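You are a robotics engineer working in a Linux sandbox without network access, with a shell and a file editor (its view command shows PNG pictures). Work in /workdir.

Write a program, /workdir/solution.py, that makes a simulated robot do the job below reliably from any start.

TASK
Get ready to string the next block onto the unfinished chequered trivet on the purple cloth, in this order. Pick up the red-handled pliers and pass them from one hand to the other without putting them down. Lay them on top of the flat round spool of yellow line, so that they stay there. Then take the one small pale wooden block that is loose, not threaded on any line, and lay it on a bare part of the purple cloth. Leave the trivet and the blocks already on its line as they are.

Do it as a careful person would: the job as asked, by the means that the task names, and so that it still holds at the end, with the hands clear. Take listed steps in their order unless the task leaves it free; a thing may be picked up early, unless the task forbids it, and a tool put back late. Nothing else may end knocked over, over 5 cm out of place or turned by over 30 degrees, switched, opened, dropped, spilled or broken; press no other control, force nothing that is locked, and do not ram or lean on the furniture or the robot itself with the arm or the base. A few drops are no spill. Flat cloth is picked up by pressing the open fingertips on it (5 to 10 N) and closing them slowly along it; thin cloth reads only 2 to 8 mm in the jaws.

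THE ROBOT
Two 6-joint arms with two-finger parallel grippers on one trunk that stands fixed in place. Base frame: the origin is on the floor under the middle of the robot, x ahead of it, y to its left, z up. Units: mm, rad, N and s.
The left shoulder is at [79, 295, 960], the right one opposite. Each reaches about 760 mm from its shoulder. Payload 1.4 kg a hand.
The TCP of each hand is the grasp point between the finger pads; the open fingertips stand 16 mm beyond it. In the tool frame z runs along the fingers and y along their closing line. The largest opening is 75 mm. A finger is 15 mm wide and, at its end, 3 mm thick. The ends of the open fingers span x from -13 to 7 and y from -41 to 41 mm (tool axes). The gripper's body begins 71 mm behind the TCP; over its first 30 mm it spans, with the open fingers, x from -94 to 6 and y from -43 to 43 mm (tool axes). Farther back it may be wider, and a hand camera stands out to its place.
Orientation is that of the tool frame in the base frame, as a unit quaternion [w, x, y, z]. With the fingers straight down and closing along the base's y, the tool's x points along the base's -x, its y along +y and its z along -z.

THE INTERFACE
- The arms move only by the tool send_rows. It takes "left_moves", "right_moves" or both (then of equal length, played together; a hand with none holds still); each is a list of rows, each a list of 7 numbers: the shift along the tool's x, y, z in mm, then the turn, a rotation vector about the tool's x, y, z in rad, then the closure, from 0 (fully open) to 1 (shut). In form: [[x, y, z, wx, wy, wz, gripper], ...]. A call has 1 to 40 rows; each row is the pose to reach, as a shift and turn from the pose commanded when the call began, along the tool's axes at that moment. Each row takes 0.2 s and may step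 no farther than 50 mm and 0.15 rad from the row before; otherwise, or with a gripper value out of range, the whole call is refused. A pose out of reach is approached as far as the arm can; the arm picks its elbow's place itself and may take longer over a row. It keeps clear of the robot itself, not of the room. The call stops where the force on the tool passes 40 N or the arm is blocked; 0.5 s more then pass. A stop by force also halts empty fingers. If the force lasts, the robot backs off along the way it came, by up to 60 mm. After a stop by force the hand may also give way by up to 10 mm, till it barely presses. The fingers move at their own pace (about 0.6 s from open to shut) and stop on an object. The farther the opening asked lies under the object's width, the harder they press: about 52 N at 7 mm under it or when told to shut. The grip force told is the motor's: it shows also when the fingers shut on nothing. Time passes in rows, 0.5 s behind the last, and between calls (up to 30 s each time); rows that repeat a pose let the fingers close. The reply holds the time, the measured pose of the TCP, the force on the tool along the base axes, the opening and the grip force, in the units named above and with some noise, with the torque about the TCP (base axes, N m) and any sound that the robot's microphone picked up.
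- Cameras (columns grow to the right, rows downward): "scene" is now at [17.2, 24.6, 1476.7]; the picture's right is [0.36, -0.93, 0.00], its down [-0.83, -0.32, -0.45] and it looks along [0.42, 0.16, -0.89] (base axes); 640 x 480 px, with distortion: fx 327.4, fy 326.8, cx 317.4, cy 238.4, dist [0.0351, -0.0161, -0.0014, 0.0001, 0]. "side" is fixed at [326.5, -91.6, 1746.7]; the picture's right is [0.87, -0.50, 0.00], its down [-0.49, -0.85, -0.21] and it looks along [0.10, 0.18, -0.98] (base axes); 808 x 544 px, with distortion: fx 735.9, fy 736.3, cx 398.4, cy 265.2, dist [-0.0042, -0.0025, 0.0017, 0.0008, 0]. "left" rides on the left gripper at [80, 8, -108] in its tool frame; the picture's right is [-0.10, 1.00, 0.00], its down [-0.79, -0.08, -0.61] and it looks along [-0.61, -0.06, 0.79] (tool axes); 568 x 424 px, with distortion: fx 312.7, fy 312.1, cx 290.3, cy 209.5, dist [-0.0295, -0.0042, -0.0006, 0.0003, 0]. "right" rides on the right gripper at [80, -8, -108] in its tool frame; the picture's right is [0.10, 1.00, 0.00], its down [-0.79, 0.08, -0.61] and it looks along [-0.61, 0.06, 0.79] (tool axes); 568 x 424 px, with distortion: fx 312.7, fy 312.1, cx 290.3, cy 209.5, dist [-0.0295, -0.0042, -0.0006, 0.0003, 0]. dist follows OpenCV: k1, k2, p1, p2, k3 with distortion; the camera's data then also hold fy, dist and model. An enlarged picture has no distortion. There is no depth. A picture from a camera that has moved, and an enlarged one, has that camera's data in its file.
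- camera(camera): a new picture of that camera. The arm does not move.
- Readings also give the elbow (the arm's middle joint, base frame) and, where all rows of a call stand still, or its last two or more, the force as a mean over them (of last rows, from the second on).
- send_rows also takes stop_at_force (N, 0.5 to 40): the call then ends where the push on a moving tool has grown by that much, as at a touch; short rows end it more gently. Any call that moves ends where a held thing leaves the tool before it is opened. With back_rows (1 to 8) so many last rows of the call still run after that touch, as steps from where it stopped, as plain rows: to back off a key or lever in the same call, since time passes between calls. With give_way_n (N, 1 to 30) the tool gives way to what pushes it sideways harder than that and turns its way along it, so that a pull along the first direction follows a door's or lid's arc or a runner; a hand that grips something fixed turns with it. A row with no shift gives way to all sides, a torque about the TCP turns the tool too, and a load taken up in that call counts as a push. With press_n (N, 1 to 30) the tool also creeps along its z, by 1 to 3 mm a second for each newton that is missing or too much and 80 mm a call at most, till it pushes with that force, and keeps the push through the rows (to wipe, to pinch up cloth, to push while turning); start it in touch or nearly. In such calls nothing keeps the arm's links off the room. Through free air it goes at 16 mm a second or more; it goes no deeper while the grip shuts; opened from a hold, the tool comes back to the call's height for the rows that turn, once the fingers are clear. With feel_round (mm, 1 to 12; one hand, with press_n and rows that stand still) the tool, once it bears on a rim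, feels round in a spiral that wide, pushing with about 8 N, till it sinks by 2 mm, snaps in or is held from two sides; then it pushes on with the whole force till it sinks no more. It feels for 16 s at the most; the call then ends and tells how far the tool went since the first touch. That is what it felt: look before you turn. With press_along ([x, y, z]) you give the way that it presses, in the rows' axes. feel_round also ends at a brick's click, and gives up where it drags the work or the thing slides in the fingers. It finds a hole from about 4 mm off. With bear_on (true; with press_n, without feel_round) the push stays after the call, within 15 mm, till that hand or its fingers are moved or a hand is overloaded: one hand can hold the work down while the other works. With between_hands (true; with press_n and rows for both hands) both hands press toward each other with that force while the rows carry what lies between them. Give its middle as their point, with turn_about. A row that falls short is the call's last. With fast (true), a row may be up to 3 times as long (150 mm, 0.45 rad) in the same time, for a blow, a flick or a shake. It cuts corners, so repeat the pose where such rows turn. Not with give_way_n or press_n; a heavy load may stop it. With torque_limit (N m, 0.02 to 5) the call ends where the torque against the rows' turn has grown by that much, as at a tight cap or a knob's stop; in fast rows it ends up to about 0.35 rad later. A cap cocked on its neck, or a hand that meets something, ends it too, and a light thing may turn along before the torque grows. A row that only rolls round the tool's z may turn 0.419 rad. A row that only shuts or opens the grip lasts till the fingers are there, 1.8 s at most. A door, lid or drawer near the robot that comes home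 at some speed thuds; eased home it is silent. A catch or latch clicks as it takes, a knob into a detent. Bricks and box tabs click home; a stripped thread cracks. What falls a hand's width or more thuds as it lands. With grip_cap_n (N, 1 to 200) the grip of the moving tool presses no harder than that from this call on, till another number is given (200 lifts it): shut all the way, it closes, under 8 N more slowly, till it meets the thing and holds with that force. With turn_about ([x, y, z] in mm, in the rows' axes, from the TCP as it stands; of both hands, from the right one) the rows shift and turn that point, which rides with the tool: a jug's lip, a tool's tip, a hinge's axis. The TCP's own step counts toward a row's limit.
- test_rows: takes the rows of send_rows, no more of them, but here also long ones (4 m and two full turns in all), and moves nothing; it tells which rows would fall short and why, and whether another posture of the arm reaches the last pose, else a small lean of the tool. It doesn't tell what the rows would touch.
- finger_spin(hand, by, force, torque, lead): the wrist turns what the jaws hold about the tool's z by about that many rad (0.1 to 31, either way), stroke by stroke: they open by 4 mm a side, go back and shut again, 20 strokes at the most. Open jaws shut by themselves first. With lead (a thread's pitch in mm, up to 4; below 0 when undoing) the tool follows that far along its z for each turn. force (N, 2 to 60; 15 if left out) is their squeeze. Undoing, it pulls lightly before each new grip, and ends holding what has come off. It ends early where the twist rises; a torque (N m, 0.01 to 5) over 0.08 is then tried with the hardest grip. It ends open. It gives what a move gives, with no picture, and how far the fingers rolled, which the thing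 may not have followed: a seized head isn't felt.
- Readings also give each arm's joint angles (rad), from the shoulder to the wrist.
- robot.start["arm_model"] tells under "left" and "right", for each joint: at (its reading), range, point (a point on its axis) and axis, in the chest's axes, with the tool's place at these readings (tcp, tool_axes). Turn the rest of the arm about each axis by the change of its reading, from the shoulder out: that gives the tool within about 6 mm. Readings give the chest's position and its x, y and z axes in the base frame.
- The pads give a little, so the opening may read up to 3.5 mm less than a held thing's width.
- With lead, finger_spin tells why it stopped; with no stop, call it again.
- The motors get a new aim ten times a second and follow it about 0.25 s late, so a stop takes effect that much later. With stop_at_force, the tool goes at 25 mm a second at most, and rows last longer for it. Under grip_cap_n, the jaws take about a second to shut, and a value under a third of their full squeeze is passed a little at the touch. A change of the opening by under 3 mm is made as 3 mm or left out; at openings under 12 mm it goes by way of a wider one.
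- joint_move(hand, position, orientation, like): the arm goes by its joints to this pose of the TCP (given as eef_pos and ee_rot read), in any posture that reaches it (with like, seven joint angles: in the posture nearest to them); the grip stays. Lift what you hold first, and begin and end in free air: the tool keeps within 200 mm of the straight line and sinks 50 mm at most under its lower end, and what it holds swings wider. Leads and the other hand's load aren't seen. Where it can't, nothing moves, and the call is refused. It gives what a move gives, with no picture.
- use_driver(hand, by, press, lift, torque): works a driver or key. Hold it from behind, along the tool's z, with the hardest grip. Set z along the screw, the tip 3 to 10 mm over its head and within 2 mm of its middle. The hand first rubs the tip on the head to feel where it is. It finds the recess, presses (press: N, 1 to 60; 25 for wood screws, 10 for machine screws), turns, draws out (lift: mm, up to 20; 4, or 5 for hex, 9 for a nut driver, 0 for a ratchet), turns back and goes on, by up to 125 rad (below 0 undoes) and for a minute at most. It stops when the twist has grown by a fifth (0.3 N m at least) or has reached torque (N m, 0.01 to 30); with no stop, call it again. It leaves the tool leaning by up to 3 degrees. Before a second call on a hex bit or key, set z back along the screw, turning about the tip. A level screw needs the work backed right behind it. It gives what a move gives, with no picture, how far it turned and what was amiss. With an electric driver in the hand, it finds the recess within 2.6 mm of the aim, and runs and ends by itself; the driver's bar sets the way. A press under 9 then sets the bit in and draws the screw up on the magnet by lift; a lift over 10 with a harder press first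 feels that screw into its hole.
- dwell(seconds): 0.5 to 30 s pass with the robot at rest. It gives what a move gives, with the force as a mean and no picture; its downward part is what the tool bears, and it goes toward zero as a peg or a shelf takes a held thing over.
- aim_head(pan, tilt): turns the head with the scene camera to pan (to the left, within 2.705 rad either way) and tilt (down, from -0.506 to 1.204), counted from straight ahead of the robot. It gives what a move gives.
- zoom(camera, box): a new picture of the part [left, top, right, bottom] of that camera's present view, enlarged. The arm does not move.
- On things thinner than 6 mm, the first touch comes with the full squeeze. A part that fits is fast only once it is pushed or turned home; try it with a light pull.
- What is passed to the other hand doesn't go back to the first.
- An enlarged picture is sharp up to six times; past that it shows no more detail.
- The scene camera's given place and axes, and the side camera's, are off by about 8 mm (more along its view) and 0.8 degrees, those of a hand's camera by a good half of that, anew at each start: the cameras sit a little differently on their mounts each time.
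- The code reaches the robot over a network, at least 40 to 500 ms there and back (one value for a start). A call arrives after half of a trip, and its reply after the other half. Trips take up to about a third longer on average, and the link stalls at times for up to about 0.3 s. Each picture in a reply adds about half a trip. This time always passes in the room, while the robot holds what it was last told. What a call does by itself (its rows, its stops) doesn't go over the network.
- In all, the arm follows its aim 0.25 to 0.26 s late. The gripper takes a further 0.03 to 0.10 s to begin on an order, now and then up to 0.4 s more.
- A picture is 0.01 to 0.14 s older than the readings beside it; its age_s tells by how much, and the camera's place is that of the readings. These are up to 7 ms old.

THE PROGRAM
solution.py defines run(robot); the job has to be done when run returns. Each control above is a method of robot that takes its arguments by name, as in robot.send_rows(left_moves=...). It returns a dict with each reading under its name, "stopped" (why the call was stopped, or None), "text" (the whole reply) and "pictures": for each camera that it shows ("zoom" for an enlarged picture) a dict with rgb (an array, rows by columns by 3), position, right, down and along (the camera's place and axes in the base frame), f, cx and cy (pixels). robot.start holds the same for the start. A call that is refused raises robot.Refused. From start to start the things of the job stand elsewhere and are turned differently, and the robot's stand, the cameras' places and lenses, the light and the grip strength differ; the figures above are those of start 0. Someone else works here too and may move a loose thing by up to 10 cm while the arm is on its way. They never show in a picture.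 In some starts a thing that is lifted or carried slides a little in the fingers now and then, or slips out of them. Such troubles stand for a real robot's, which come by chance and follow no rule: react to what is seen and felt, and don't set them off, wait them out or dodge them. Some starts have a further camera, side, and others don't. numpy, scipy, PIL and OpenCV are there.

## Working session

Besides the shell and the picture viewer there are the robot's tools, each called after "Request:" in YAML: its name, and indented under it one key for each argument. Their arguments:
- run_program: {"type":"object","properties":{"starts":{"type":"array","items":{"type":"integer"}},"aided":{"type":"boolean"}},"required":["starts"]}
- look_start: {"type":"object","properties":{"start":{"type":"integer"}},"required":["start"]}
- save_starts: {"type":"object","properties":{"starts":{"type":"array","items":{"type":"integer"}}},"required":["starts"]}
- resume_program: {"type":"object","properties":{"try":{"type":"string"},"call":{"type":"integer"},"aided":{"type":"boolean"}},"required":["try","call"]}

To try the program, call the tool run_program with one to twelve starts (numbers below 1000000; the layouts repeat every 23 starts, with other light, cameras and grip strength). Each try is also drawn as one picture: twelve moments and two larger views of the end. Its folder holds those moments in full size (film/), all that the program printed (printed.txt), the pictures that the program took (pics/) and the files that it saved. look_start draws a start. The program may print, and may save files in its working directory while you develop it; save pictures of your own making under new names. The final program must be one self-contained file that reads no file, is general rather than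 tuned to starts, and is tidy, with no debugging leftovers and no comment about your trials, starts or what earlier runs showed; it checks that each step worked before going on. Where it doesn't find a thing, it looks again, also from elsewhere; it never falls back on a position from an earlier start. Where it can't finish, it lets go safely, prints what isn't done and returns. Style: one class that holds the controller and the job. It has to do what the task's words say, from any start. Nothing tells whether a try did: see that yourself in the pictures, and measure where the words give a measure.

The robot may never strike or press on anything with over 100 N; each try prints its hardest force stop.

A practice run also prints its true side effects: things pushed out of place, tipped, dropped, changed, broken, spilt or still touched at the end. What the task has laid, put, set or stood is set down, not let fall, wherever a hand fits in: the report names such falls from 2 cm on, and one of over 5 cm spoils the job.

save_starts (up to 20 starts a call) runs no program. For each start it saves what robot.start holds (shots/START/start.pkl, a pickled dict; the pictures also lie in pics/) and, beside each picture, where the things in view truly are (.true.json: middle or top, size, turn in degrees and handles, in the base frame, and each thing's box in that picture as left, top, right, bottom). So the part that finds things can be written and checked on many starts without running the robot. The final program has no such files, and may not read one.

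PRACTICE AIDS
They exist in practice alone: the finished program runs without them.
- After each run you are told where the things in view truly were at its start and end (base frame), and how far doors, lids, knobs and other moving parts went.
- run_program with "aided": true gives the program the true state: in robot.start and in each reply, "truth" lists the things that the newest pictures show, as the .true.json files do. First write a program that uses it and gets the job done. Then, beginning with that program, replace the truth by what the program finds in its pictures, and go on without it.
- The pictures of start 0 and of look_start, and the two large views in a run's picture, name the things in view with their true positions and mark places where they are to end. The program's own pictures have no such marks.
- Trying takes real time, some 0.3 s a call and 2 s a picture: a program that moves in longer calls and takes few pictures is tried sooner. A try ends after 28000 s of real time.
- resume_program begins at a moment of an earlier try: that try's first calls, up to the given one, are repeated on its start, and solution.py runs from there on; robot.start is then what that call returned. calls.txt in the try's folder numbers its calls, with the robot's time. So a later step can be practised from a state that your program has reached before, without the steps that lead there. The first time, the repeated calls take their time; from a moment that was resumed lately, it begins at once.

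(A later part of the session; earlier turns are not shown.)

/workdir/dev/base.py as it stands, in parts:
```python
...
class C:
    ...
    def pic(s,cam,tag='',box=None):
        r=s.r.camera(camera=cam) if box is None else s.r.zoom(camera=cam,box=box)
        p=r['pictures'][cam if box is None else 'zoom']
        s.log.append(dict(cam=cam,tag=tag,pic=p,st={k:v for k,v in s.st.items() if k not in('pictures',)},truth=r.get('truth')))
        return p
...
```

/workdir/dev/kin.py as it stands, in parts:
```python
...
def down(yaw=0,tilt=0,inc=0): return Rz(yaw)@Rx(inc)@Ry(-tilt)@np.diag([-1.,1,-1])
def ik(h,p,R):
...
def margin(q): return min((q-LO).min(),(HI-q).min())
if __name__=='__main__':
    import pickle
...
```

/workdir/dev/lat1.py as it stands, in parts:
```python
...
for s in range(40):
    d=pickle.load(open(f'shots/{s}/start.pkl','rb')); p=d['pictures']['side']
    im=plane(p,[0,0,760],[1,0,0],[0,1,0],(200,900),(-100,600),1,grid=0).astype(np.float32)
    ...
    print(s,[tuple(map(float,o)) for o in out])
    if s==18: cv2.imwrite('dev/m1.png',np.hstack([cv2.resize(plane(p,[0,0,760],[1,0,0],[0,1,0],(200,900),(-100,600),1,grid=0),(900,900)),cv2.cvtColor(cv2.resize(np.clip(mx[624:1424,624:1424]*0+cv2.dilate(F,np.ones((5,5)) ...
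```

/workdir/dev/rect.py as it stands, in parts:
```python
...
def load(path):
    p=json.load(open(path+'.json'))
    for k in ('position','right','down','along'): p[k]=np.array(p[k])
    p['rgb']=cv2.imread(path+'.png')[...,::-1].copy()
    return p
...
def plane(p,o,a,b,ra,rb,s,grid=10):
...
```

Request:
run_program:
  starts: [0,1]

```text
start 0: the program ran to its end; ended at 98 s after 83 calls; force stops 0; side effects: none; picture: runs/004_start0/film.png
truly, at the start (base frame, mm): pliers middle [269.0, 356.0, 768.0], turned -23.0 degrees; line spool middle [496.0, -91.0, 771.0], turned -9.0 degrees; pale wooden block middle [641.0, 28.0, 764.0], turned -134.0 degrees; microfibre cloth middle [491.0, 216.0, 761.0], its own corners [[456.0, 336.0, 762.0], [381.0, 153.0, 762.0], [527.0, 93.0, 762.0], [601.0, 282.0, 762.0]], 100% lying open; block pair middle [427.0, 191.0, 767.0], turned to -0.1 degrees (shut 0.0, open 16.0); block pair middle [434.0, 216.0, 767.0], turned to -0.1 degrees (shut 0.0, open 16.0); block pair middle [442.0, 241.0, 767.0], turned to -1.5 degrees (shut 0.0, open 16.0); inner strung block middle [452.0, 186.0, 766.0], turned -17.0 degrees; block pair middle [449.0, 265.0, 767.0], turned to 0.0 degrees (shut 0.0, open 16.0); outer strung block middle [446.0, 160.0, 766.0], turned -3.0 degrees; block pair middle [459.0, 208.0, 766.0], turned to -0.1 degrees (shut 0.0, open 16.0); block pair middle [466.0, 233.0, 766.0], turned to -0.8 degrees (shut 0.0, open 16.0); working line middle [424.0, 116.0, 762.0]; block pair middle [457.0, 290.0, 767.0], turned to 0.1 degrees (shut 0.0, open 16.0); spool line middle [440.0, -67.0, 764.0]; block pair middle [474.0, 258.0, 766.0], turned to 0.0 degrees (shut 0.0, open 16.0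)
truly, at the end (base frame, mm): pliers middle [269.0, 356.0, 768.0], turned -23.0 degrees; line spool middle [496.0, -91.0, 771.0], turned -9.0 degrees; pale wooden block middle [641.0, 28.0, 764.0], turned -134.0 degrees; microfibre cloth middle [491.0, 216.0, 761.0], its own corners [[456.0, 336.0, 762.0], [381.0, 153.0, 762.0], [527.0, 93.0, 762.0], [601.0, 282.0, 762.0]], 100% lying open; spool line middle [440.0, -67.0, 764.0]; dark wooden block middle [658.0, -118.0, 768.0], turned -16.0 degrees; rubber stamp middle [682.0, -307.0, 797.0], turned -135.0 degrees; dark wooden block middle [685.0, -140.0, 768.0], turned -55.0 degrees; dark wooden block middle [687.0, -131.0, 776.0], turned 49.0 degrees; dark wooden block middle [680.0, -111.0, 768.0], turned -48.0 degrees; dark wooden block middle [702.0, -162.0, 768.0], turned -54.0 degrees; dark wooden block middle [709.0, -158.0, 776.0], turned 15.0 degrees; dark wooden block middle [687.0, -106.0, 776.0], turned 24.0 degrees; dark wooden block middle [698.0, -133.0, 768.0], turned -51.0 degrees; green dish middle [697.0, -131.0, 772.0], turned -135.0 degrees; dark wooden block middle [708.0, -133.0, 776.0], turned 31.0 degrees
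truly, parts that move: block pair turns from 0 (shut) to 16 (open) degrees: -0.1 at the start, -0.1 to -0.1 on the way, -0.1 at the end; block pair turns from 0 (shut) to 16 (open) degrees: -0.1 at the start, -0.1 to -0.1 on the way, -0.1 at the end; block pair turns from 0 (shut) to 16 (open) degrees: -1.5 at the start, -1.5 to -1.5 on the way, -1.5 at the end; block pair turns from 0 (shut) to 16 (open) degrees: 0 at the start, 0 to 0 on the way, 0 at the end; block pair turns from 0 (shut) to 16 (open) degrees: -0.1 at the start, -0.1 to -0.1 on the way, -0.1 at the end; block pair turns from 0 (shut) to 16 (open) degrees: -0.8 at the start, -0.8 to -0.8 on the way, -0.8 at the end; block pair turns from 0 (shut) to 16 (open) degrees: 0.1 at the start, 0.1 to 0.1 on the way, 0.1 at the end; block pair turns from 0 (shut) to 16 (open) degrees: 0 at the start, 0 to 0 on the way, 0 at the end
[1.6, 0.4, 1.2] 75.0 0.0
left 47.7 [640. 150. 860.] err [ 1.5 -0.4 19.5] [-0.4 -4.  -0.4] None F [-10.5, 3.6, -1.5] 75.0 0.1
left 51.5 [400. 420. 860.] err [ 4.5 -1.6 -3.8] [-0.2 -3.   0.2] None F [8.2, 2.4, -1.4] 75.0 0.1
left 52.7 [400. 420. 860.] err [ 2.3 -1.4 -3.4] [-0.3 -2.7 -0.1] None F [6.8, 2.0, 0.0] 34.2 0.1
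left 54.5 [400. 420. 820.] err [ 6.4 -0.5  4.8] [ 0.2 -3.9 -0.2] None F [0.1, 0.2, 2.0] 34.2 0.1
left 56.3 [400. 420. 800.] err [ 8.2 -0.7  5.2] [ 0.2 -4.  -0.3] None F [0.5, 0.7, 3.2] 34.2 0.1
left 57.9 [400. 420. 790.] err [ 8.  -0.3  4.9] [ 0.2 -3.9 -0.2] None F [-1.0, -1.2, 2.0] 34.2 0.0
left 59.4 [400. 420. 786.] err [7.5 0.  4.8] [ 0.2 -3.8 -0.2] None F [0.7, -0.3, 1.1] 34.2 0.1
left 60.8 [400. 420. 782.] err [ 7.9 -0.5  4.3] [ 0.2 -3.9 -0.2] None F [-0.1, -0.4, 2.3] 34.2 0.1
left 62.2 [400. 420. 779.] err [ 7.2 -0.6  3.5] [ 0.1 -3.7 -0.3] None F [-0.7, -0.5, 2.0] 34.2 0.1
left 63.5 [400. 420. 776.] err [8.3 0.1 4.5] [ 0.2 -3.9 -0.2] None F [0.2, 0.2, 2.8] 34.2 0.0
left 64.9 [400. 420. 773.] err [8.8 0.2 5. ] [ 0.2 -3.9 -0.3] None F [1.0, -0.3, 2.8] 34.2 0.0
left 66.4 [400. 420. 770.] err [8.8 0.4 6.1] [ 0.2 -3.9 -0.2] None F [-0.4, -0.7, 4.2] 34.2 0.0
left 67.7 [400. 420. 767.] err [8.8 0.2 8.9] [ 0.2 -3.9 -0.3] None F [-1.0, -0.3, 3.9] 34.2 0.0
left 69.1 [400. 420. 764.] err [ 8.8  0.2 11.7] [ 0.2 -3.9 -0.3] None F [-1.6, -1.1, 5.4] 34.2 0.1
left 70.5 [400. 420. 761.] err [ 9.1 -0.1 14.4] [ 0.2 -3.9 -0.3] None F [-2.6, -2.3, 6.6] 34.1 0.1
left 72.7 [400. 420. 900.] err [-3.1 -0.8 -7.2] [-0.2 -2.3  0. ] None F [-0.5, -0.2, -3.1] 34.2 0.0
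left 74.3 [400. 420. 900.] err [-2.7 -0.5 -6.8] [-0.2 -2.3  0. ] None F [-1.1, -0.1, -2.0] 75.0 0.2
left 76.7 [250. 560. 980.] err [ -5.1  -0.6 -13.4] [-0.1 -2.4 -0.6] None F [1.8, 2.5, 0.2] 75.0 0.1
right 80.1 [ 400. -100.  950.] err [-2.1 -2.3  3.6] [ 0.5 -0.6 -0.5] None F [-7.8, -4.6, -2.7] 75.0 0.0
right 81.5 [450.   0. 900.] err [-20.8 -51.8  29.8] [ 1.9 -2.1 -6.9] None F [2.0, 0.9, 0.1] 75.0 0.1
right 84.6 [450.   0. 900.] err [-28.5 -56.2  21.1] [-0.4  0.6 -6.8] None F [5.4, 4.5, 1.4] 75.0 0.1
right 89.4 [450.   0. 900.] err [-30.1 -54.3  21.6] [-0.1  0.6 -5.8] None F [6.3, 4.1, 1.4] 75.0 0.1
right 92.7 [540.  60. 880.] err [-21.9 -66.8  23.4] [-0.   0.3 -7. ] None F [10.2, 6.1, 1.7] 75.0 0.1
right 94.6 [600.  80. 860.] err [-22.2 -72.   32.4] [ 0.5 -0.2 -6.6] None F [2.0, 1.2, 1.7] 75.0 0.1
right 97.5 [ 550. -150.  880.] err [-45.3 -64.   22.1] [ 0.3  0.1 -6.4] None F [1.4, 1.2, -1.1] 75.0 0.1

start 1: the program ran to its end; ended at 76 s after 83 calls; force stops 0; side effects: none; picture: runs/004_start1/film.png
truly, at the start (base frame, mm): pliers middle [231.0, 412.0, 768.0], turned 50.0 degrees; line spool middle [483.0, -91.0, 771.0], turned -12.0 degrees; pale wooden block middle [610.0, 89.0, 764.0], turned 79.0 degrees; microfibre cloth middle [491.0, 216.0, 761.0], its own corners [[456.0, 336.0, 762.0], [381.0, 153.0, 762.0], [527.0, 93.0, 762.0], [601.0, 282.0, 762.0]], 100% lying open; spool line middle [428.0, -64.0, 764.0]; block pair middle [427.0, 191.0, 767.0], turned to -0.1 degrees (shut 0.0, open 16.0); block pair middle [434.0, 216.0, 767.0], turned to -0.1 degrees (shut 0.0, open 16.0); block pair middle [442.0, 241.0, 767.0], turned to -1.5 degrees (shut 0.0, open 16.0); block pair middle [449.0, 265.0, 767.0], turned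 to 0.0 degrees (shut 0.0, open 16.0); inner strung block middle [452.0, 186.0, 766.0], turned -17.0 degrees; block pair middle [459.0, 208.0, 766.0], turned to -0.1 degrees (shut 0.0, open 16.0); block pair middle [457.0, 290.0, 767.0], turned to 0.1 degrees (shut 0.0, open 16.0); block pair middle [466.0, 233.0, 766.0], turned to -0.8 degrees (shut 0.0, open 16.0); outer strung block middle [446.0, 160.0, 766.0], turned -3.0 degrees; block pair middle [474.0, 258.0, 766.0], turned to 0.0 degrees (shut 0.0, open 16.0); working line middle [424.0, 116.0, 762.0]
truly, at the end (base frame, mm): pliers middle [231.0, 412.0, 768.0], turned 50.0 degrees; line spool middle [483.0, -91.0, 771.0], turned -12.0 degrees; pale wooden block middle [610.0, 89.0, 764.0], turned 79.0 degrees; microfibre cloth middle [491.0, 216.0, 761.0], its own corners [[456.0, 336.0, 762.0], [381.0, 153.0, 762.0], [527.0, 93.0, 762.0], [601.0, 282.0, 762.0]], 100% lying open; spool line middle [428.0, -64.0, 764.0]; dark wooden block middle [658.0, -118.0, 768.0], turned -16.0 degrees; rubber stamp middle [682.0, -307.0, 797.0], turned -135.0 degrees; dark wooden block middle [685.0, -140.0, 768.0], turned -55.0 degrees; dark wooden block middle [687.0, -131.0, 776.0], turned 49.0 degrees; dark wooden block middle [680.0, -111.0, 768.0], turned -48.0 degrees; dark wooden block middle [702.0, -162.0, 768.0], turned -54.0 degrees; dark wooden block middle [687.0, -106.0, 776.0], turned 24.0 degrees; dark wooden block middle [709.0, -158.0, 776.0], turned 15.0 degrees; dark wooden block middle [698.0, -133.0, 768.0], turned -51.0 degrees; green dish middle [697.0, -131.0, 772.0], turned -135.0 degrees; dark wooden block middle [708.0, -133.0, 776.0], turned 31.0 degrees
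truly, parts that move: block pair turns from 0 (shut) to 16 (open) degrees: -0.1 at the start, -0.1 to -0.1 on the way, -0.1 at the end; block pair turns from 0 (shut) to 16 (open) degrees: -0.1 at the start, -0.1 to -0.1 on the way, -0.1 at the end; block pair turns from 0 (shut) to 16 (open) degrees: -1.5 at the start, -1.5 to -1.5 on the way, -1.5 at the end; block pair turns from 0 (shut) to 16 (open) degrees: 0 at the start, 0 to 0 on the way, 0 at the end; block pair turns from 0 (shut) to 16 (open) degrees: -0.1 at the start, -0.1 to -0.1 on the way, -0.1 at the end; block pair turns from 0 (shut) to 16 (open) degrees: 0.1 at the start, 0.1 to 0.1 on the way, 0.1 at the end; block pair turns from 0 (shut) to 16 (open) degrees: -0.8 at the start, -0.8 to -0.8 on the way, -0.8 at the end; block pair turns from 0 (shut) to 16 (open) degrees: 0 at the start, 0 to 0 on the way, 0 at the end
] None F [-5.1, 0.1, 0.3] 75.0 0.1
left 36.6 [640. 150. 860.] err [ 1.   1.1 14.8] [-0.  -3.8 -0.2] None F [-10.8, 3.0, -1.9] 75.0 0.0
left 39.9 [400. 420. 860.] err [ 2.6 -1.9 -4. ] [-0.2 -3.   0. ] None F [7.8, 1.3, -0.9] 75.0 0.1
left 40.9 [400. 420. 860.] err [ 0.9 -1.6 -3.6] [ 0.  -2.9  0. ] None F [5.9, 1.5, -0.4] 34.2 0.1
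left 42.4 [400. 420. 820.] err [5.7 0.  4.3] [ 0.5 -3.9 -0.1] None F [-1.3, -1.1, 1.9] 34.2 0.1
left 43.7 [400. 420. 800.] err [6.7 0.4 5.6] [ 0.5 -3.9 -0.1] None F [0.9, 0.1, 3.0] 34.2 0.0
left 44.8 [400. 420. 790.] err [7.6 0.2 5.3] [ 0.3 -3.7 -0.1] None F [-0.8, -0.1, 1.9] 34.2 0.1
left 45.7 [400. 420. 786.] err [8.8 0.8 5.3] [ 0.3 -3.9 -0.1] None F [0.2, -0.2, 0.7] 34.2 0.1
left 46.6 [400. 420. 782.] err [8.3 0.9 4.4] [ 0.3 -3.8 -0.1] None F [0.0, 0.1, 1.8] 34.2 0.2
left 47.4 [400. 420. 779.] err [8.8 0.7 5.3] [ 0.3 -3.9 -0.2] None F [-0.2, 0.1, 1.8] 34.2 0.2
left 48.3 [400. 420. 776.] err [8.5 1.3 4.5] [ 0.3 -3.9 -0.1] None F [-2.6, -0.9, 3.1] 34.2 0.0
left 49.2 [400. 420. 773.] err [9.1 0.4 4.5] [ 0.3 -3.9 -0.2] None F [0.4, -0.7, 2.4] 34.2 0.0
left 50.1 [400. 420. 770.] err [9.4 0.7 5.8] [ 0.3 -3.9 -0.2] None F [0.0, 0.0, 3.3] 34.2 0.0
left 51.0 [400. 420. 767.] err [9.4 0.7 8.6] [ 0.3 -3.9 -0.2] None F [-1.4, 0.2, 5.3] 34.2 0.1
left 51.8 [400. 420. 764.] err [ 9.3  1.1 11.4] [ 0.5 -3.9 -0.1] None F [-1.2, -1.1, 6.2] 34.2 0.1
left 52.7 [400. 420. 761.] err [ 9.4  0.9 14.3] [ 0.3 -3.9 -0.2] None F [-4.2, -1.8, 7.1] 34.2 0.1
left 54.4 [400. 420. 900.] err [-2.6 -1.  -6.7] [-0.1 -2.3  0. ] None F [-2.4, -1.0, -3.5] 34.2 0.1
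left 56.3 [400. 420. 900.] err [-2.5 -1.5 -6.8] [-0.2 -2.2 -0.1] None F [-0.7, -0.9, 0.4] 74.7 0.1
left 58.4 [250. 560. 980.] err [-6.4 -0.5 -9.5] [ 0.5 -2.9 -0.8] None F [-2.3, -3.2, -1.3] 74.7 0.1
right 61.6 [ 400. -100.  950.] err [-2.2 -1.6  3.7] [ 0.2 -0.4 -0.5] None F [-8.7, -4.9, -3.3] 75.0 0.0
right 62.8 [450.   0. 900.] err [-27.5 -57.9  32. ] [ 0.6 -0.7 -7.1] None F [1.2, -0.2, 1.1] 75.0 0.1
right 65.3 [450.   0. 900.] err [-27.4 -59.   21.6] [-0.2  0.3 -6.8] None F [9.2, 6.8, 2.2] 75.0 0.0
right 69.8 [450.   0. 900.] err [-31.6 -56.8  22.1] [-0.2  0.6 -6. ] None F [-7.3, -4.7, -3.5] 75.0 0.0
right 72.5 [540.  60. 880.] err [-22.6 -71.2  23.7] [-0.4  0.4 -7.2] None F [-4.7, -3.0, -2.0] 75.0 0.1
right 73.8 [600.  80. 860.] err [-22.8 -73.4  32.2] [ 0.2 -0.4 -6.7] None F [-6.2, -2.9, 0.7] 75.0 0.0
right 76.0 [ 550. -150.  880.] err [-49.9 -66.4  20.8] [ 0.3  0.3 -6.5] None F [8.9, 2.9, 0.8] 75.0 0.0
```

```bash
cd /workdir; head -23 runs/004_start0/printed.txt | cut -c1-130; python3 - <<'E'
import pickle
L=pickle.load(open('runs/004_start0/log.pkl','rb'))
for i in (18,32,33):
    print(i,L[i]['tag']); print([l for l in L[i]['st']['text'].split('\n') if not l.startswith(('chest','head')) and 'force' not in l and 'torque' not in l])
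E
```

```text
right 3.6 [ 250. -450.  980.] err [-1.9  2.5  0. ] [-0.  -0.1 -0.1] None F [-3.9, 2.7, -3.7] 75.0 0.1
left 6.0 [400. 420. 900.] err [-4.4 -1.1  0.9] [ 0.  -0.1  0.2] None F [-2.0, -2.4, -0.6] 75.0 0.0
left 7.5 [400. 420. 860.] err [1.3 0.9 5.3] [ 0.2 -0.8  0.2] None F [-3.3, -0.9, 1.8] 75.0 0.1
left 9.2 [400. 420. 900.] err [-3.4 -1.1 -8.2] [-0.3  1.   0.2] None F [-2.6, -0.7, -2.2] 75.0 0.0
left 10.8 [450. 420. 900.] err [-1.1  1.1  2.8] [ 0.1 -0.5  0. ] None F [-10.4, -2.1, -2.4] 75.0 0.0
left 12.5 [400. 420. 900.] err [ 0.5 -1.5 -1.1] [-0.1  0.5  0. ] None F [8.2, 1.2, 0.1] 75.0 0.0
left 14.1 [400. 470. 900.] err [-0.4 -1.3  3.1] [ 0.2 -0.3  0.1] None F [-6.8, -2.8, -0.9] 75.0 0.1
left 15.7 [400. 420. 900.] err [-0.1  1.3 -2.5] [-0.2  0.7 -0.2] None F [5.7, 2.7, 0.4] 75.0 0.1
left 18.7 [400. 420. 900.] err [ 0.8 -2.  -4.2] [-0.3  0.8 -0.5] None F [4.0, 0.9, -0.3] 75.0 0.0
left 21.9 [400. 420. 900.] err [1.7 1.3 0.5] [ 0.1 -0.2  0.2] None F [5.9, 2.6, 1.1] 75.0 0.0
left 24.8 [400. 420. 900.] err [-0.3  0.5 -2.7] [-0.1  0.7  0.5] None F [5.5, 1.0, 0.9] 75.0 0.3
left 27.9 [400. 420. 900.] err [ 0.2 -1.3  1.3] [ 0.  -0.1 -0.7] None F [-8.5, -3.4, -1.1] 75.0 0.0
left 30.1 [400. 420. 900.] err [ 0.6 -1.2 -1.7] [-0.2  0.8 -0.2] None F [-0.1, -0.8, -0.6] 75.0 0.1
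left 32.1 [400. 420. 900.] err [-0.7 -0.4  2.1] [ 0.  -0.6 -0.1] None F [-2.8, -0.1, -0.8] 75.0 0.0
left 34.0 [400. 420. 900.] err [-0.9 -0.6  1.7] [-0.1 -3.7 -0.1] None F [-8.2, -1.4, -0.8] 75.0 0.0
left 35.8 [400. 420. 900.] err [-0.4 -0.9 -3.3] [ 0.2 -2.2  0. ] None F [4.5, 1.1, 0.5] 75.0 0.1
left 38.2 [300. 450. 860.] err [ 2.  -1.5 -7.1] [-0.2 -2.1 -0.7] None F [4.8, 2.0, 0.9] 75.0 0.0
left 41.0 [520. 450. 860.] err [1.7 0.9 9.4] [ 0.  -3.8  0.3] None F [-12.6, -3.8, -1.5] 75.0 0.1
left 43.2 [640. 400. 860.] err [ 1.2  0.6 17. ] [-0.2 -3.3  0.2] None F [-10.9, -1.6, -1.4] 75.0 0.1
left 45.0 [690. 330. 850.] err [-1.2  0.7 19.5] [ 0.2 -2.9  0.4] None F [1.6, 0.4, 1.2] 75.0 0.0
left 47.7 [640. 150. 860.] err [ 1.5 -0.4 19.5] [-0.4 -4.  -0.4] None F [-10.5, 3.6, -1.5] 75.0 0.1
left 51.5 [400. 420. 860.] err [ 4.5 -1.6 -3.8] [-0.2 -3.   0.2] None F [8.2, 2.4, -1.4] 75.0 0.1
left 52.7 [400. 420. 860.] err [ 2.3 -1.4 -3.4] [-0.3 -2.7 -0.1] None F [6.8, 2.0, 0.0] 34.2 0.1
18 ([690, 330, 850], 0, 45)
['time: 45.0', 'left_eef_pos: [688.8, 330.7, 869.5]', 'left_ee_rot: [0.406, -0.003, 0.914, 0.003]', 'left_opening: 75.0', 'left_joint angles: [-0.056, 0.944, 0.0, 1.072, 0.29, 1.538, -0.035]', 'left_elbow: [293.9, 313.2, 1115.0]', 'right_eef_pos: [248.3, -448.7, 980.3]', 'right_ee_rot: [0.002, 0.249, 0.969, -0.001]', 'right_opening: 75.0', 'right_joint angles: [-0.642, 0.038, 0.0, 1.785, 1.314, 1.571, -0.14]', 'right_elbow: [84.0, -318.2, 1224.1]', "left joints allow a turn about the tool's z of: [1.92, -2.094]"]
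32 ([450, 0, 900], 40, 0)
['time: 81.5', 'left_eef_pos: [244.6, 559.7, 967.3]', 'left_ee_rot: [0.019, -0.386, 0.922, -0.009]', 'left_opening: 75.0', 'left_joint angles: [-0.949, 0.326, 0.0, 1.491, 1.302, 1.536, -0.157]', 'left_elbow: [121.0, 385.2, 1210.1]', 'right_eef_pos: [429.2, -51.8, 929.8]', 'right_ee_rot: [0.023, -0.285, 0.958, 0.009]', 'right_opening: 75.0', 'right_joint angles: [0.59, 0.923, 0.0, 0.677, 1.492, 1.569, 0.014]', 'right_elbow: [252.0, -172.0, 1119.0]', 'right hand out of reach, approached as far as the arm can: row 3 (row 3: joint 4 at its end (1 is at the shoulder); short by 19.0 mm and 0.035 rad)', "right joints allow a turn about the tool's z of: [2.094, -2.094]"]
33 ([450, 0, 900], 100, 0)
['time: 84.6', 'left_eef_pos: [244.7, 559.7, 967.4]', 'left_ee_rot: [0.019, -0.386, 0.922, -0.009]', 'left_opening: 75.0', 'left_joint angles: [-0.949, 0.325, 0.0, 1.491, 1.302, 1.536, -0.157]', 'left_elbow: [121.0, 385.2, 1210.1]', 'right_eef_pos: [421.5, -56.2, 921.1]', 'right_ee_rot: [0.006, 0.727, -0.687, -0.002]', 'right_opening: 75.0', 'right_joint angles: [0.675, 0.812, 0.0, 0.923, 1.419, 1.569, -0.955]', 'right_elbow: [225.0, -168.0, 1142.1]', "right joints allow a turn about the tool's z of: [3.142, -1.047]"]
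```

```bash
cd /workdir; cat > dev/weave.py <<'E'
import numpy as np, cv2
from scipy.spatial.transform import Rotation as Rot
TABLE=760.0
WEAVE=(17.0,14.87)
def axes(p): return np.stack([p['right'],p['down'],p['along']],1)
def project(p,X):
    d=(np.asarray(X,float)-p['position'])@axes(p)
    z=np.maximum(d[...,2],1e-3); x=d[...,0]/z; y=d[...,1]/z
    if 'dist' in p:
        k1,k2,p1,p2,k3=p['dist']; r2=np.minimum(x*x+y*y,2.0); f=1+r2*(k1+r2*(k2+r2*k3))
        x,y=x*f+2*p1*x*y+p2*(r2+2*x*x), y*f+p1*(r2+2*y*y)+2*p2*x*y
    return np.stack([p['cx']+p['f']*x,p['cy']+p.get('fy',p['f'])*y],-1)
def moved(p,turn,shift,pivot):
    R=Rot.from_rotvec(turn).as_matrix()
    return dict(p,position=pivot+shift+R@(p['position']-pivot),right=R@p['right'],down=R@p['down'],along=R@p['along'])
def fit(p,tcp,yaw,dbg=None,iters=4):
    rgb=p['rgb'].astype(np.float32); sm=cv2.blur(rgb,(9,9)); r,g,b=sm[...,0],sm[...,1],sm[...,2]
    mat=((r>1.3*g)&(r>1.3*b)&(b<1.2*g+3)&(r>18)).astype(np.uint8)
    mat=cv2.erode(mat,np.ones((5,5))).astype(np.float32)
    L=np.log(rgb.sum(2)+20)
    e=np.array([[np.cos(yaw),np.sin(yaw)],[-np.sin(yaw),np.cos(yaw)]]); K=2*np.pi*e/np.array(WEAVE)[:,None]
    cell=1.5; n=300
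    tot=Rot.identity(); dz=0; q=p
    for it in range(iters):
        c=q['position']; hgt=c[2]-TABLE
        a=q['along']; ctr=c[:2]+a[:2]*min(hgt/max(-a[2],1e-3)*0.7,150)
        gx=(np.arange(n)-n/2)*cell
        X=np.stack(np.broadcast_arrays(ctr[0]+gx[None,:],ctr[1]+gx[:,None],TABLE),-1)
        u=project(q,X).astype(np.float32)
        d=X-c; rng=np.linalg.norm(d,axis=2); res=rng*rng/hgt/q['f']*((d@a)/rng)**2
        m=cv2.remap(mat,u[...,0],u[...,1],cv2.INTER_NEAREST)*(res<4)*(d@a>5)
        m=m.astype(np.float32)
        I=cv2.remap(L,u[...,0],u[...,1],cv2.INTER_LINEAR)
        bl=lambda z,s:cv2.GaussianBlur(z.astype(np.float32),(0,0),s/cell)
        I=(I-bl(I*m,7)/(bl(m,7)+1e-4))*m
        I=np.clip(I/np.sqrt(bl(I*I,12)/(bl(m,12)+1e-3)+1e-5),-3,3)
        st=8; cover=bl(m,11)[::st,::st]; Xs=X[::st,::st]; D=Xs-c
        # d(plane point)/d(turn xyz about the camera, camera height)
        J=[]
        for w in np.eye(3):
            dd=np.cross(w,D); J.append(dd[...,:2]-D[...,:2]*dd[...,2:]/D[...,2:])
        J.append(-D[...,:2]/D[...,2:]); J=np.stack(J,-1)
        A=[];B=[];W=[];Zs=[]
        for k in K:
            ph=X[...,:2]@k
            Z=(bl(I*np.cos(ph),11)-1j*bl(I*np.sin(ph),11))[::st,::st]*(cover>0.6); Zs.append(Z)
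            Jk=np.einsum('i,yxij->yxj',k,J)
            for s in ((1,) if it<1 else (1,3) if it<2 else (2,6)):
                for sa,sb in ((np.s_[s:,:],np.s_[:-s,:]),(np.s_[:,s:],np.s_[:,:-s])):
                    z=Z[sa]*Z[sb].conj(); ok=np.abs(z)>0.003
                    A.append((Jk[sa]-Jk[sb])[ok]); B.append(np.angle(z[ok])); W.append(np.abs(z[ok]))
        A=np.concatenate(A);B=np.concatenate(B);W=np.concatenate(W)
        if len(B)<50: return None
        w=W/W.mean(); sc=0.5
        for _ in range(6):
            H=A.T@(A*w[:,None]); x=np.linalg.solve(H+np.diag([10,10,10,1e-3]),A.T@(B*w)); rs=B-A@x
            sc=max(0.05,1.5*np.median(np.abs(rs))); w=W/W.mean()/(1+(rs/sc/1.5)**2)
        q=moved(q,x[:3],np.array([0,0,x[3]]),c); tot=Rot.from_rotvec(x[:3])*tot
        if dbg is not None: dbg.append((I,Zs,x,sc,len(B)))
    T=q['position']+tot.apply(tcp-p['position'])
    off=np.array([tcp[0]-T[0],tcp[1]-T[1],0]); q['position']=q['position']+off
    ph=[np.angle(Z.sum()*np.exp(-1j*(k@off[:2])))/np.linalg.norm(k) for Z,k in zip(Zs,K)]
    coh=[abs(Z.sum())/np.abs(Z).sum() for Z in Zs]
    return dict(pic=q,turn=tot.as_rotvec(),dz=T[2]-tcp[2],sc=sc,n=len(B),phase=ph,coh=coh,sd=np.sqrt(np.diag(np.linalg.inv(H)))*sc*3)
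if __name__=='__main__':
    import pickle,sys,time
    sys.path.insert(0,'dev')
    L=pickle.load(open(sys.argv[1],'rb')); yaw=np.radians(float(sys.argv[2])); ims=[]
    for i,l in enumerate(L):
        h=l['cam']; tcp=np.array(l['st'][h+'_eef_pos']); dbg=[]; t=time.time()
        f=fit(l['pic'],tcp,yaw,dbg)
        if f is None: print(i,'none'); continue
        print(i,h[0],l['tag'].replace(' ','').ljust(24),'turn',np.degrees(f['turn']).round(1),'dz %.1f'%f['dz'],'ph',np.round(f['phase'],1),'coh',np.round(f['coh'],2),'sc %.2f'%f['sc'],f['n'],'sd',np.round(f['sd']*[57,57,57,1],2))
        if i in (0,18,26,35):
            I,Zs,*_=dbg[-1]
            row=[cv2.resize(l['pic']['rgb'][...,::-1],(400,300)),cv2.cvtColor(np.clip(128+50*I,0,255).astype(np.uint8),8)]
            for Z in Zs:
                hsv=np.stack([(np.angle(Z)/np.pi*90+90),np.full(Z.shape,255),np.clip(np.abs(Z)*900,0,255)],-1).astype(np.uint8)
                row.append(cv2.resize(cv2.cvtColor(hsv,cv2.COLOR_HSV2BGR),(300,300),interpolation=0))
            ims.append(np.hstack(row))
    cv2.imwrite('dev/m1.png',np.vstack(ims))
E
time python3 dev/weave.py runs/004_start0/log.pkl 45
```

```text
0 l ([400,420,900],0,0)      turn [-1.   0.8 -1.4] dz 4.0 ph [-1.2 -5.7] coh [0.93 0.77] sc 0.34 4460 sd [0.11 0.12 0.09 0.58]
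1 l ([400,420,860],0,0)      turn [-0.9  0.9 -1.3] dz 4.4 ph [-1.3 -5.6] coh [0.93 0.78] sc 0.35 4057 sd [0.11 0.12 0.09 0.55]
2 l ([400,420,900],0,0)      turn [-1.   0.8 -1.4] dz 3.4 ph [-1.  -5.8] coh [0.93 0.77] sc 0.35 4436 sd [0.11 0.12 0.09 0.58]
3 l ([450,420,900],0,0)      turn [-0.8  0.7 -1.1] dz 3.6 ph [-0.4 -4.3] coh [0.91 0.85] sc 0.35 4299 sd [0.12 0.13 0.09 0.65]
4 l ([400,420,900],0,0)      turn [-1.   0.9 -1.4] dz 3.6 ph [-1.3 -5.9] coh [0.93 0.78] sc 0.34 4469 sd [0.11 0.13 0.09 0.58]
5 l ([400,470,900],0,0)      turn [-1.   0.6 -1.3] dz 3.9 ph [-1.7 -7.2] coh [0.96 0.75] sc 0.32 4550 sd [0.1  0.12 0.08 0.53]
6 l ([400,420,900],0,0)      turn [-1.   0.8 -1.3] dz 3.4 ph [-0.8 -4.4] coh [0.93 0.79] sc 0.34 4470 sd [0.11 0.12 0.08 0.56]
7 l ([400,420,900],60,0)     turn [-1.   0.8 -1.5] dz 4.4 ph [-6.9  7.3] coh [0.96 0.77] sc 0.36 4680 sd [0.13 0.11 0.1  0.69]
8 l ([400,420,900],0,0)      turn [-1.   0.7 -1.1] dz 3.5 ph [-0.8 -3.4] coh [0.92 0.8 ] sc 0.34 4487 sd [0.11 0.13 0.09 0.58]
9 l ([400,420,900],-60,0)    turn [-0.9  1.4 -1.1] dz 4.8 ph [ 4.5 -6.3] coh [0.87 0.45] sc 0.38 4301 sd [0.13 0.11 0.1  0.59]
10 l ([400,420,900],0,0)      turn [-1.   0.6 -1.5] dz 3.9 ph [-1.1 -5.8] coh [0.93 0.8 ] sc 0.34 4458 sd [0.11 0.12 0.08 0.58]
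11 l ([400,420,900],0,25)     turn [-0.3  1.  -1.2] dz -0.7 ph [-3.6 -5.1] coh [0.89 0.81] sc 0.38 4020 sd [0.1  0.12 0.11 0.77]
12 l ([400,420,900],0,0)      turn [-1.   0.7 -1.2] dz 3.8 ph [-0.4 -4.3] coh [0.93 0.81] sc 0.34 4540 sd [0.11 0.12 0.08 0.58]
13 l ([400,420,900],0,-20)    turn [-1.4  0.6 -1. ] dz 6.0 ph [ 2.1 -5.4] coh [0.96 0.76] sc 0.32 4656 sd [0.1  0.12 0.07 0.39]
14 l ([400,420,900],0,0)      turn [-0.9  0.9 -1.4] dz 3.2 ph [-1.8 -5.5] coh [0.91 0.81] sc 0.35 4395 sd [0.11 0.12 0.09 0.6 ]
15 l ([300,450,860],40,0)     turn [-1.3  0.5 -1.7] dz 3.0 ph [-5.7  7.4] coh [0.95 0.78] sc 0.37 3591 sd [0.12 0.12 0.11 0.65]
16 l ([520,450,860],20,10)    turn [-0.5  1.2 -1. ] dz 2.0 ph [-4.4 -3.3] coh [0.98 0.91] sc 0.34 4310 sd [0.08 0.11 0.09 0.61]
17 l ([640,400,860],10,35)    turn [ 0.1  1.9 -1. ] dz -1.7 ph [-3.9 -1. ] coh [0.96 0.84] sc 0.41 4791 sd [0.07 0.09 0.11 0.63]
18 l ([690,330,850],0,45)     turn [ 0.7  1.7 -0.7] dz -5.9 ph [-0.9 -1. ] coh [0.95 0.83] sc 0.47 4427 sd [0.06 0.08 0.12 0.59]
19 l ([640,150,860],-15,35)   turn [ 1.2  1.3 -0.8] dz -2.5 ph [2.2 1.5] coh [0.94 0.86] sc 0.48 3804 sd [0.1  0.12 0.14 0.77]
20 l z820                     turn [-0.9  0.9 -1.3] dz 4.1 ph [-1.7 -5.5] coh [0.91 0.8 ] sc 0.35 3265 sd [0.09 0.1  0.11 0.49]
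21 l z800                     turn [-1.   0.9 -1.4] dz 4.3 ph [-1.7 -5.3] coh [0.9  0.79] sc 0.35 2782 sd [0.09 0.1  0.12 0.47]
22 l z790                     turn [-0.9  0.9 -1.4] dz 4.1 ph [-1.8 -5. ] coh [0.9  0.81] sc 0.35 2509 sd [0.1  0.1  0.13 0.47]
23 l z786                     turn [-0.9  1.  -1.4] dz 4.2 ph [-1.8 -5.7] coh [0.89 0.82] sc 0.36 2411 sd [0.1  0.11 0.14 0.48]
24 l z782                     turn [-1.   0.9 -1.4] dz 4.1 ph [-1.9 -5.5] coh [0.89 0.81] sc 0.36 2267 sd [0.11 0.11 0.14 0.48]
25 l z779                     turn [-0.9  1.  -1.4] dz 4.1 ph [-1.6 -5.2] coh [0.88 0.8 ] sc 0.37 2159 sd [0.11 0.11 0.15 0.5 ]
26 l z776                     turn [-0.9  1.  -1.4] dz 4.2 ph [-1.7 -5.8] coh [0.88 0.8 ] sc 0.37 2139 sd [0.11 0.11 0.15 0.49]
27 l z773                     turn [-0.8  1.1 -1.3] dz 3.9 ph [-1.7 -5.4] coh [0.88 0.78] sc 0.39 2057 sd [0.12 0.12 0.16 0.53]
28 l z770                     turn [-0.9  1.  -1.3] dz 4.6 ph [-1.8 -5.4] coh [0.88 0.77] sc 0.39 1983 sd [0.12 0.12 0.17 0.52]
29 l z767                     turn [-0.9  1.  -1.3] dz 4.8 ph [-1.7 -5.2] coh [0.88 0.77] sc 0.39 1995 sd [0.12 0.12 0.17 0.52]
30 l z764                     turn [-0.9  1.  -1.3] dz 4.9 ph [-1.2 -4.7] coh [0.88 0.77] sc 0.39 1997 sd [0.12 0.12 0.17 0.53]
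31 l z761                     turn [-0.8  1.  -1.2] dz 5.2 ph [-1.4 -5.1] coh [0.88 0.77] sc 0.41 2007 sd [0.12 0.12 0.17 0.54]
32 r ([450,0,900],40,0)       turn [-1.4  1.8  2.6] dz -1.2 ph [2.5 6. ] coh [0.75 0.68] sc 0.57 3815 sd [0.22 0.23 0.17 1.37]
33 r ([450,0,900],100,0)      turn [-0.8  2.3  2.8] dz -5.1 ph [ 3.2 -4.4] coh [0.72 0.73] sc 0.60 2808 sd [0.36 0.31 0.22 1.91]
34 r ([450,0,900],-20,0)      turn [-2.   1.7  2.2] dz -3.8 ph [-0.8 -3.6] coh [0.85 0.53] sc 0.54 2352 sd [0.31 0.38 0.21 1.97]
35 r ([540,60,880],35,30)     turn [-3.   1.1  1.2] dz -4.1 ph [-0.8 -0.9] coh [0.92 0.83] sc 0.49 2934 sd [0.16 0.16 0.17 1.18]
36 r ([600,80,860],35,42)     turn [-3.3  1.4  0.6] dz -3.8 ph [-0.3  4.2] coh [0.94 0.9 ] sc 0.45 2797 sd [0.12 0.12 0.16 0.93]
37 r ([550,-150,880],20,10)   turn [-2.6  4.4  2.1] dz 7.8 ph [4.2 0. ] coh [0.93 0.53] sc 0.56 1629 sd [0.42 0.54 0.28 2.63]
real	0m5.853s
user	0m5.391s
sys	0m0.549s
```

View /workdir/dev/m1.png

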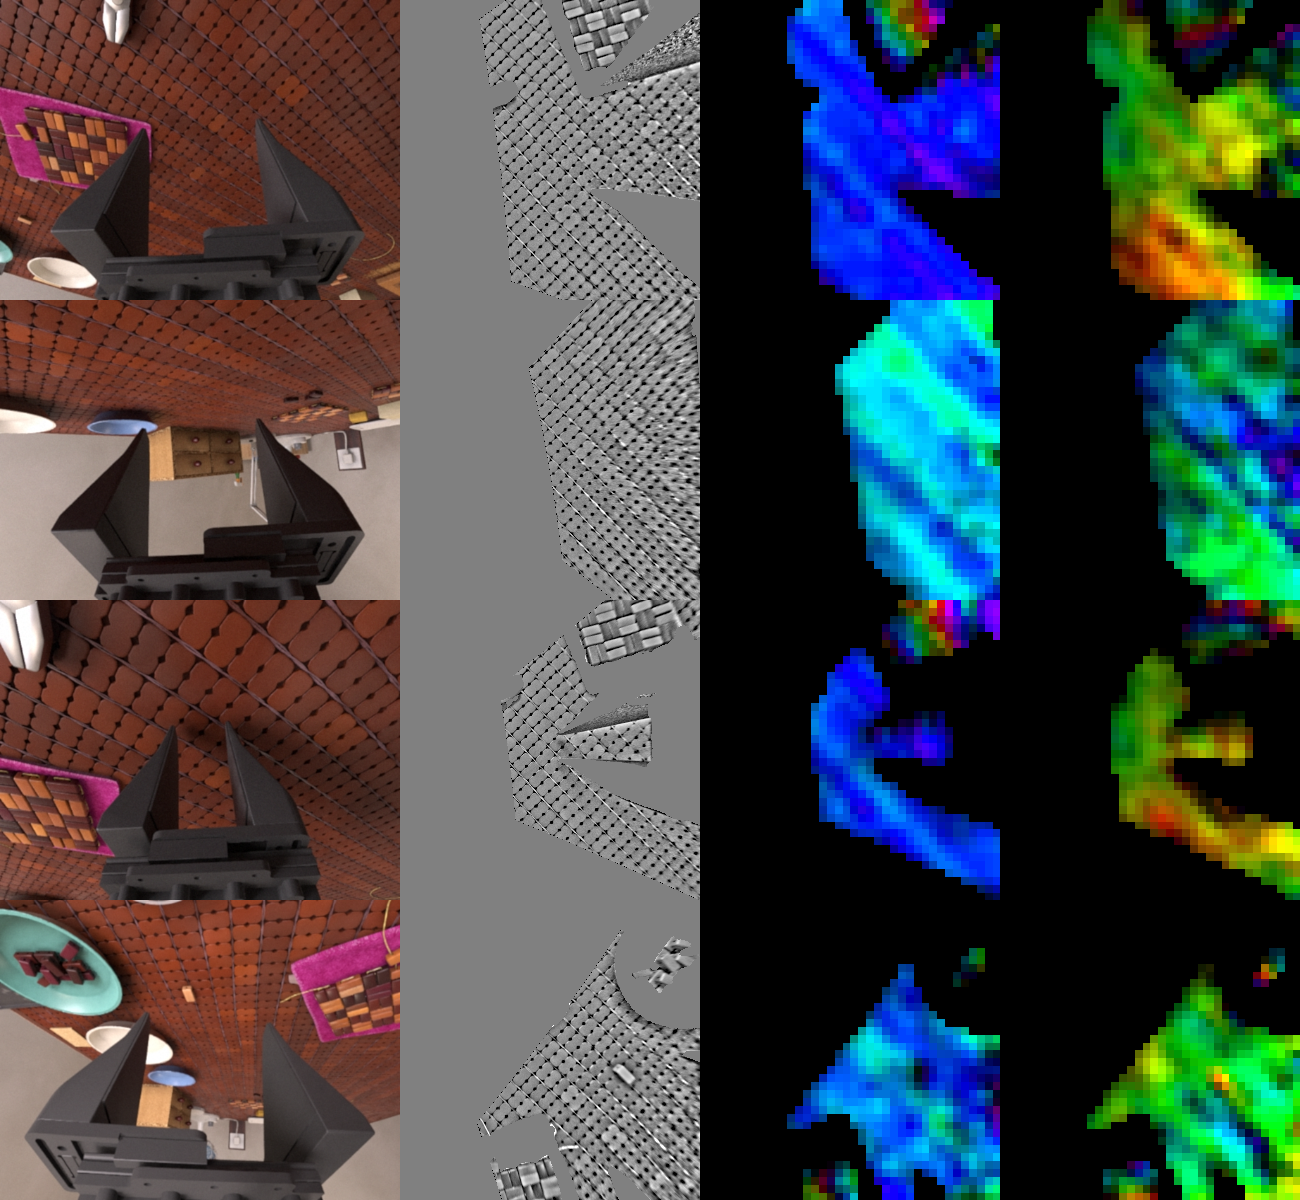

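```bash
cd /workdir; python3 dev/weave.py runs/004_start1/log.pkl 45 | awk 'NR<=20 && NR%3==1 || NR>=18 && NR<=21 || NR>=27' | cut -c1-110; python3 - <<'E'
import pickle,sys
sys.path.insert(0,'dev')
from base import *
np.set_printoptions(linewidth=200,suppress=True)
for run in ('004_start0','004_start1'):
  L=pickle.load(open(f'runs/{run}/log.pkl','rb')); prev=None
  for l in L[:13]:
    p,y,t=eval(l['tag']); qc,_=ik('left',p,down(np.radians(y),np.radians(t)))
    q=np.delete(l['st']['left_joint angles'],2)
    if prev is not None: print(l['tag'].ljust(26),'moved',((q-prev)*1000).round(),'cmd-q',((qc-q)*1000).round())
    prev=q
E
```

```text
0 l ([400,420,900],0,0)      turn [-0.5 -1.5 -0.6] dz 6.3 ph [-1.1  6.4] coh [0.92 0.75] sc 0.34 4394 sd [0.11
3 l ([450,420,900],0,0)      turn [-0.4 -1.6 -0.3] dz 5.6 ph [ 0.3 -7.1] coh [0.92 0.84] sc 0.35 4094 sd [0.13
6 l ([400,420,900],0,0)      turn [-0.6 -1.3 -0.4] dz 5.7 ph [0.1 7. ] coh [0.93 0.78] sc 0.34 4290 sd [0.11 0
9 l ([400,420,900],-60,0)    turn [-0.9 -0.8 -0.2] dz 8.2 ph [ 0.5 -6.8] coh [0.89 0.51] sc 0.37 4972 sd [0.12
12 l ([400,420,900],0,0)      turn [-0.7 -1.5 -0.3] dz 6.5 ph [ 0.4 -7.3] coh [0.93 0.76] sc 0.35 4384 sd [0.1
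15 l ([300,450,860],40,0)     turn [-0.3 -1.6 -0.7] dz 5.5 ph [-1.4  6.1] coh [0.96 0.73] sc 0.35 3312 sd [0.1
17 l ([640,400,860],10,35)    turn [-0.2 -0.4 -0.3] dz 7.6 ph [-5.  -3.7] coh [0.97 0.81] sc 0.42 4445 sd [0.0
18 l ([690,330,850],0,45)     turn [ 0.1 -0.6 -0.3] dz 5.2 ph [-3.9 -3.2] coh [0.96 0.84] sc 0.45 4184 sd [0.0
19 l ([640,150,860],-15,35)   turn [ 0.2 -0.7 -0.3] dz 6.0 ph [-2.6 -2.7] coh [0.95 0.87] sc 0.44 3571 sd [0.0
20 l z820                     turn [-0.6 -1.3 -0.6] dz 7.1 ph [-1.1  5.6] coh [0.91 0.78] sc 0.33 3194 sd [0.0
26 l z776                     turn [-0.5 -1.2 -0.5] dz 7.2 ph [-1.1  5.9] coh [0.91 0.75] sc 0.38 2106 sd [0.1
27 l z773                     turn [-0.6 -1.3 -0.5] dz 7.1 ph [-1.   6.4] coh [0.9  0.77] sc 0.39 2098 sd [0.1
28 l z770                     turn [-0.5 -1.2 -0.5] dz 7.2 ph [-1.2  6.2] coh [0.89 0.77] sc 0.39 2027 sd [0.1
29 l z767                     turn [-0.5 -1.2 -0.4] dz 7.3 ph [-1.1  6.2] coh [0.9  0.76] sc 0.38 1991 sd [0.1
30 l z764                     turn [-0.6 -1.3 -0.5] dz 7.5 ph [-1.3  5.9] coh [0.89 0.76] sc 0.38 1948 sd [0.1
31 l z761                     turn [-0.5 -1.3 -0.5] dz 7.7 ph [-1.3  6.1] coh [0.89 0.76] sc 0.39 1984 sd [0.1
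32 r ([450,0,900],40,0)       turn [ 0.1  2.6 -1.4] dz 5.3 ph [-4.3 -4.7] coh [0.72 0.67] sc 0.62 3968 sd [0.2
33 r ([450,0,900],100,0)      turn [ 0.6  2.1 -1.3] dz -0.8 ph [-4.4 -3.3] coh [0.7 0.7] sc 0.63 2649 sd [0.41
34 r ([450,0,900],-20,0)      turn [ 0.1  2.  -2. ] dz 0.2 ph [-1.2  2.1] coh [0.87 0.35] sc 0.55 2544 sd [0.2
35 r ([540,60,880],35,30)     turn [ 0.2  2.3 -1.2] dz -0.4 ph [7.9 1.7] coh [0.95 0.86] sc 0.45 2953 sd [0.15
36 r ([600,80,860],35,42)     turn [ 0.3  2.4 -1.3] dz -0.8 ph [ 7.5 -7. ] coh [0.93 0.9 ] sc 0.41 2783 sd [0.
37 r ([550,-150,880],20,10)   turn [ 0.   2.7 -1.6] dz 6.1 ph [-0.1  5.3] coh [0.88 0.49] sc 0.59 1714 sd [0.3
([400, 420, 860], 0, 0)    moved [   0.   43.   75. -132.    0.    0.] cmd-q [ 1. 15.  0. -1. -0. -3.]
([400, 420, 900], 0, 0)    moved [  0. -14. -82. 129.   0.   0.] cmd-q [  1. -11. -19.  11.  -0.  -3.]
([450, 420, 900], 0, 0)    moved [  32.  182. -346.  136.    0.   28.] cmd-q [  2.  14. -11.   5.  -0.   2.]
([400, 420, 900], 0, 0)    moved [ -28. -183.  320. -117.    0.  -26.] cmd-q [ -3. -10.   7.  -8.  -0.  -5.]
([400, 470, 900], 0, 0)    moved [-114.   48.  -98.   31.    2. -114.] cmd-q [-3. 13. -7.  2. -2. -5.]
([400, 420, 900], 0, 0)    moved [109. -43.  94. -29.  -2. 105.] cmd-q [  2. -15.  11. -10.  -0.   4.]
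([400, 420, 900], 60, 0)   moved [-100.  -26.   47.  -21.    0.  941.] cmd-q [ -7. -18.   8.  -4.  -0.   1.]
([400, 420, 900], 0, 0)    moved [ 100.   14.  -43.   12.    0. -936.] cmd-q [ 2. -3.  7. -1. -0. -1.]
([400, 420, 900], -60, 0)  moved [  82. -107.  174.  -51.    0. -960.] cmd-q [  1. -16.  11.  -9.  -0.  -8.]
([400, 420, 900], 0, 0)    moved [ -75.   98. -166.   51.    0.  951.] cmd-q [-5.  6. -1. -1. -0.  8.]
([400, 420, 900], 0, 25)   moved [ -67. -347.  503. -550. -150.  -26.] cmd-q [ -5. -13.  11. -10.  -4.  -1.]
([400, 420, 900], 0, 0)    moved [  61.  338. -492.  541.  146.   32.] cmd-q [  1.  15. -12.   8.   4.   2.]
([400, 420, 860], 0, 0)    moved [   1.   41.   89. -145.    0.    0.] cmd-q [ -6.  10.   9.  -2. -12.  -8.]
([400, 420, 900], 0, 0)    moved [ -1. -13. -87. 135.   0.  -2.] cmd-q [ -5. -17.  -5.   4. -12.  -6.]
([450, 420, 900], 0, 0)    moved [  22.  176. -328.  127.    0.   19.] cmd-q [  6.  14. -15.   7. -12.   8.]
([400, 420, 900], 0, 0)    moved [ -22. -182.  319. -129.    0.  -19.] cmd-q [ -5. -11.   4.   6. -12.  -6.]
([400, 470, 900], 0, 0)    moved [-116.   51. -101.   40.   -3. -113.] cmd-q [-3.  9. -7.  7. -9. -7.]
([400, 420, 900], 0, 0)    moved [109. -49. 101. -33.  -2. 101.] cmd-q [  2. -13.   4.  -1.  -7.   6.]
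([400, 420, 900], 60, 0)   moved [-102.  -30.   42.  -12.    0.  943.] cmd-q [ -5. -12.   6.  -4.  -7.   1.]
([400, 420, 900], 0, 0)    moved [ 102.   14.  -42.   14.   -5. -929.] cmd-q [ 2.  3.  4. -3. -2. -8.]
([400, 420, 900], -60, 0)  moved [  76. -103.  169.  -49.   -2. -972.] cmd-q [  7. -14.  13. -13.  -0.  -3.]
([400, 420, 900], 0, 0)    moved [ -71.   91. -151.   43.    2.  955.] cmd-q [ -3.  15. -14.   3.  -2.   9.]
([400, 420, 900], 0, 25)   moved [ -65. -340.  492. -549. -149.  -23.] cmd-q [ -5. -11.   9.  -7.  -7.  -3.]
([400, 420, 900], 0, 0)    moved [  58.  340. -491.  546.  143.   26.] cmd-q [  4.  15. -15.   6.   4.   6.]
```

```bash
cd /workdir; cat > dev/plate.py <<'E'
import sys; sys.path.insert(0,'dev')
from rect import *
import pickle
rows=[]
for z in (880,):
  for ss in ((1,14,37),(7,22,11)):
    r=[]
    for s in ss:
        p=pickle.load(open(f'shots/{s}/start.pkl','rb'))['pictures']['side']
        im=plane(p,[0,0,z],[0,1,0],[1,0,0],(0,600),(-200,300),1,grid=0); im=(255*(im/255.)**0.6).astype(np.uint8)
        for x in range(0,600,50):
            for y in range(-200,300,50): cv2.circle(im,(x,y+200),1,(0,255,0) if y else (0,255,255),-1)
        cv2.putText(im,str(p['position']),(5,15),0,0.5,(0,255,0))
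        r.append(im)
    rows.append(np.hstack(r))
cv2.imwrite('dev/m1.png',np.vstack(rows))
E
python3 dev/plate.py
```

```text
(no output)
```

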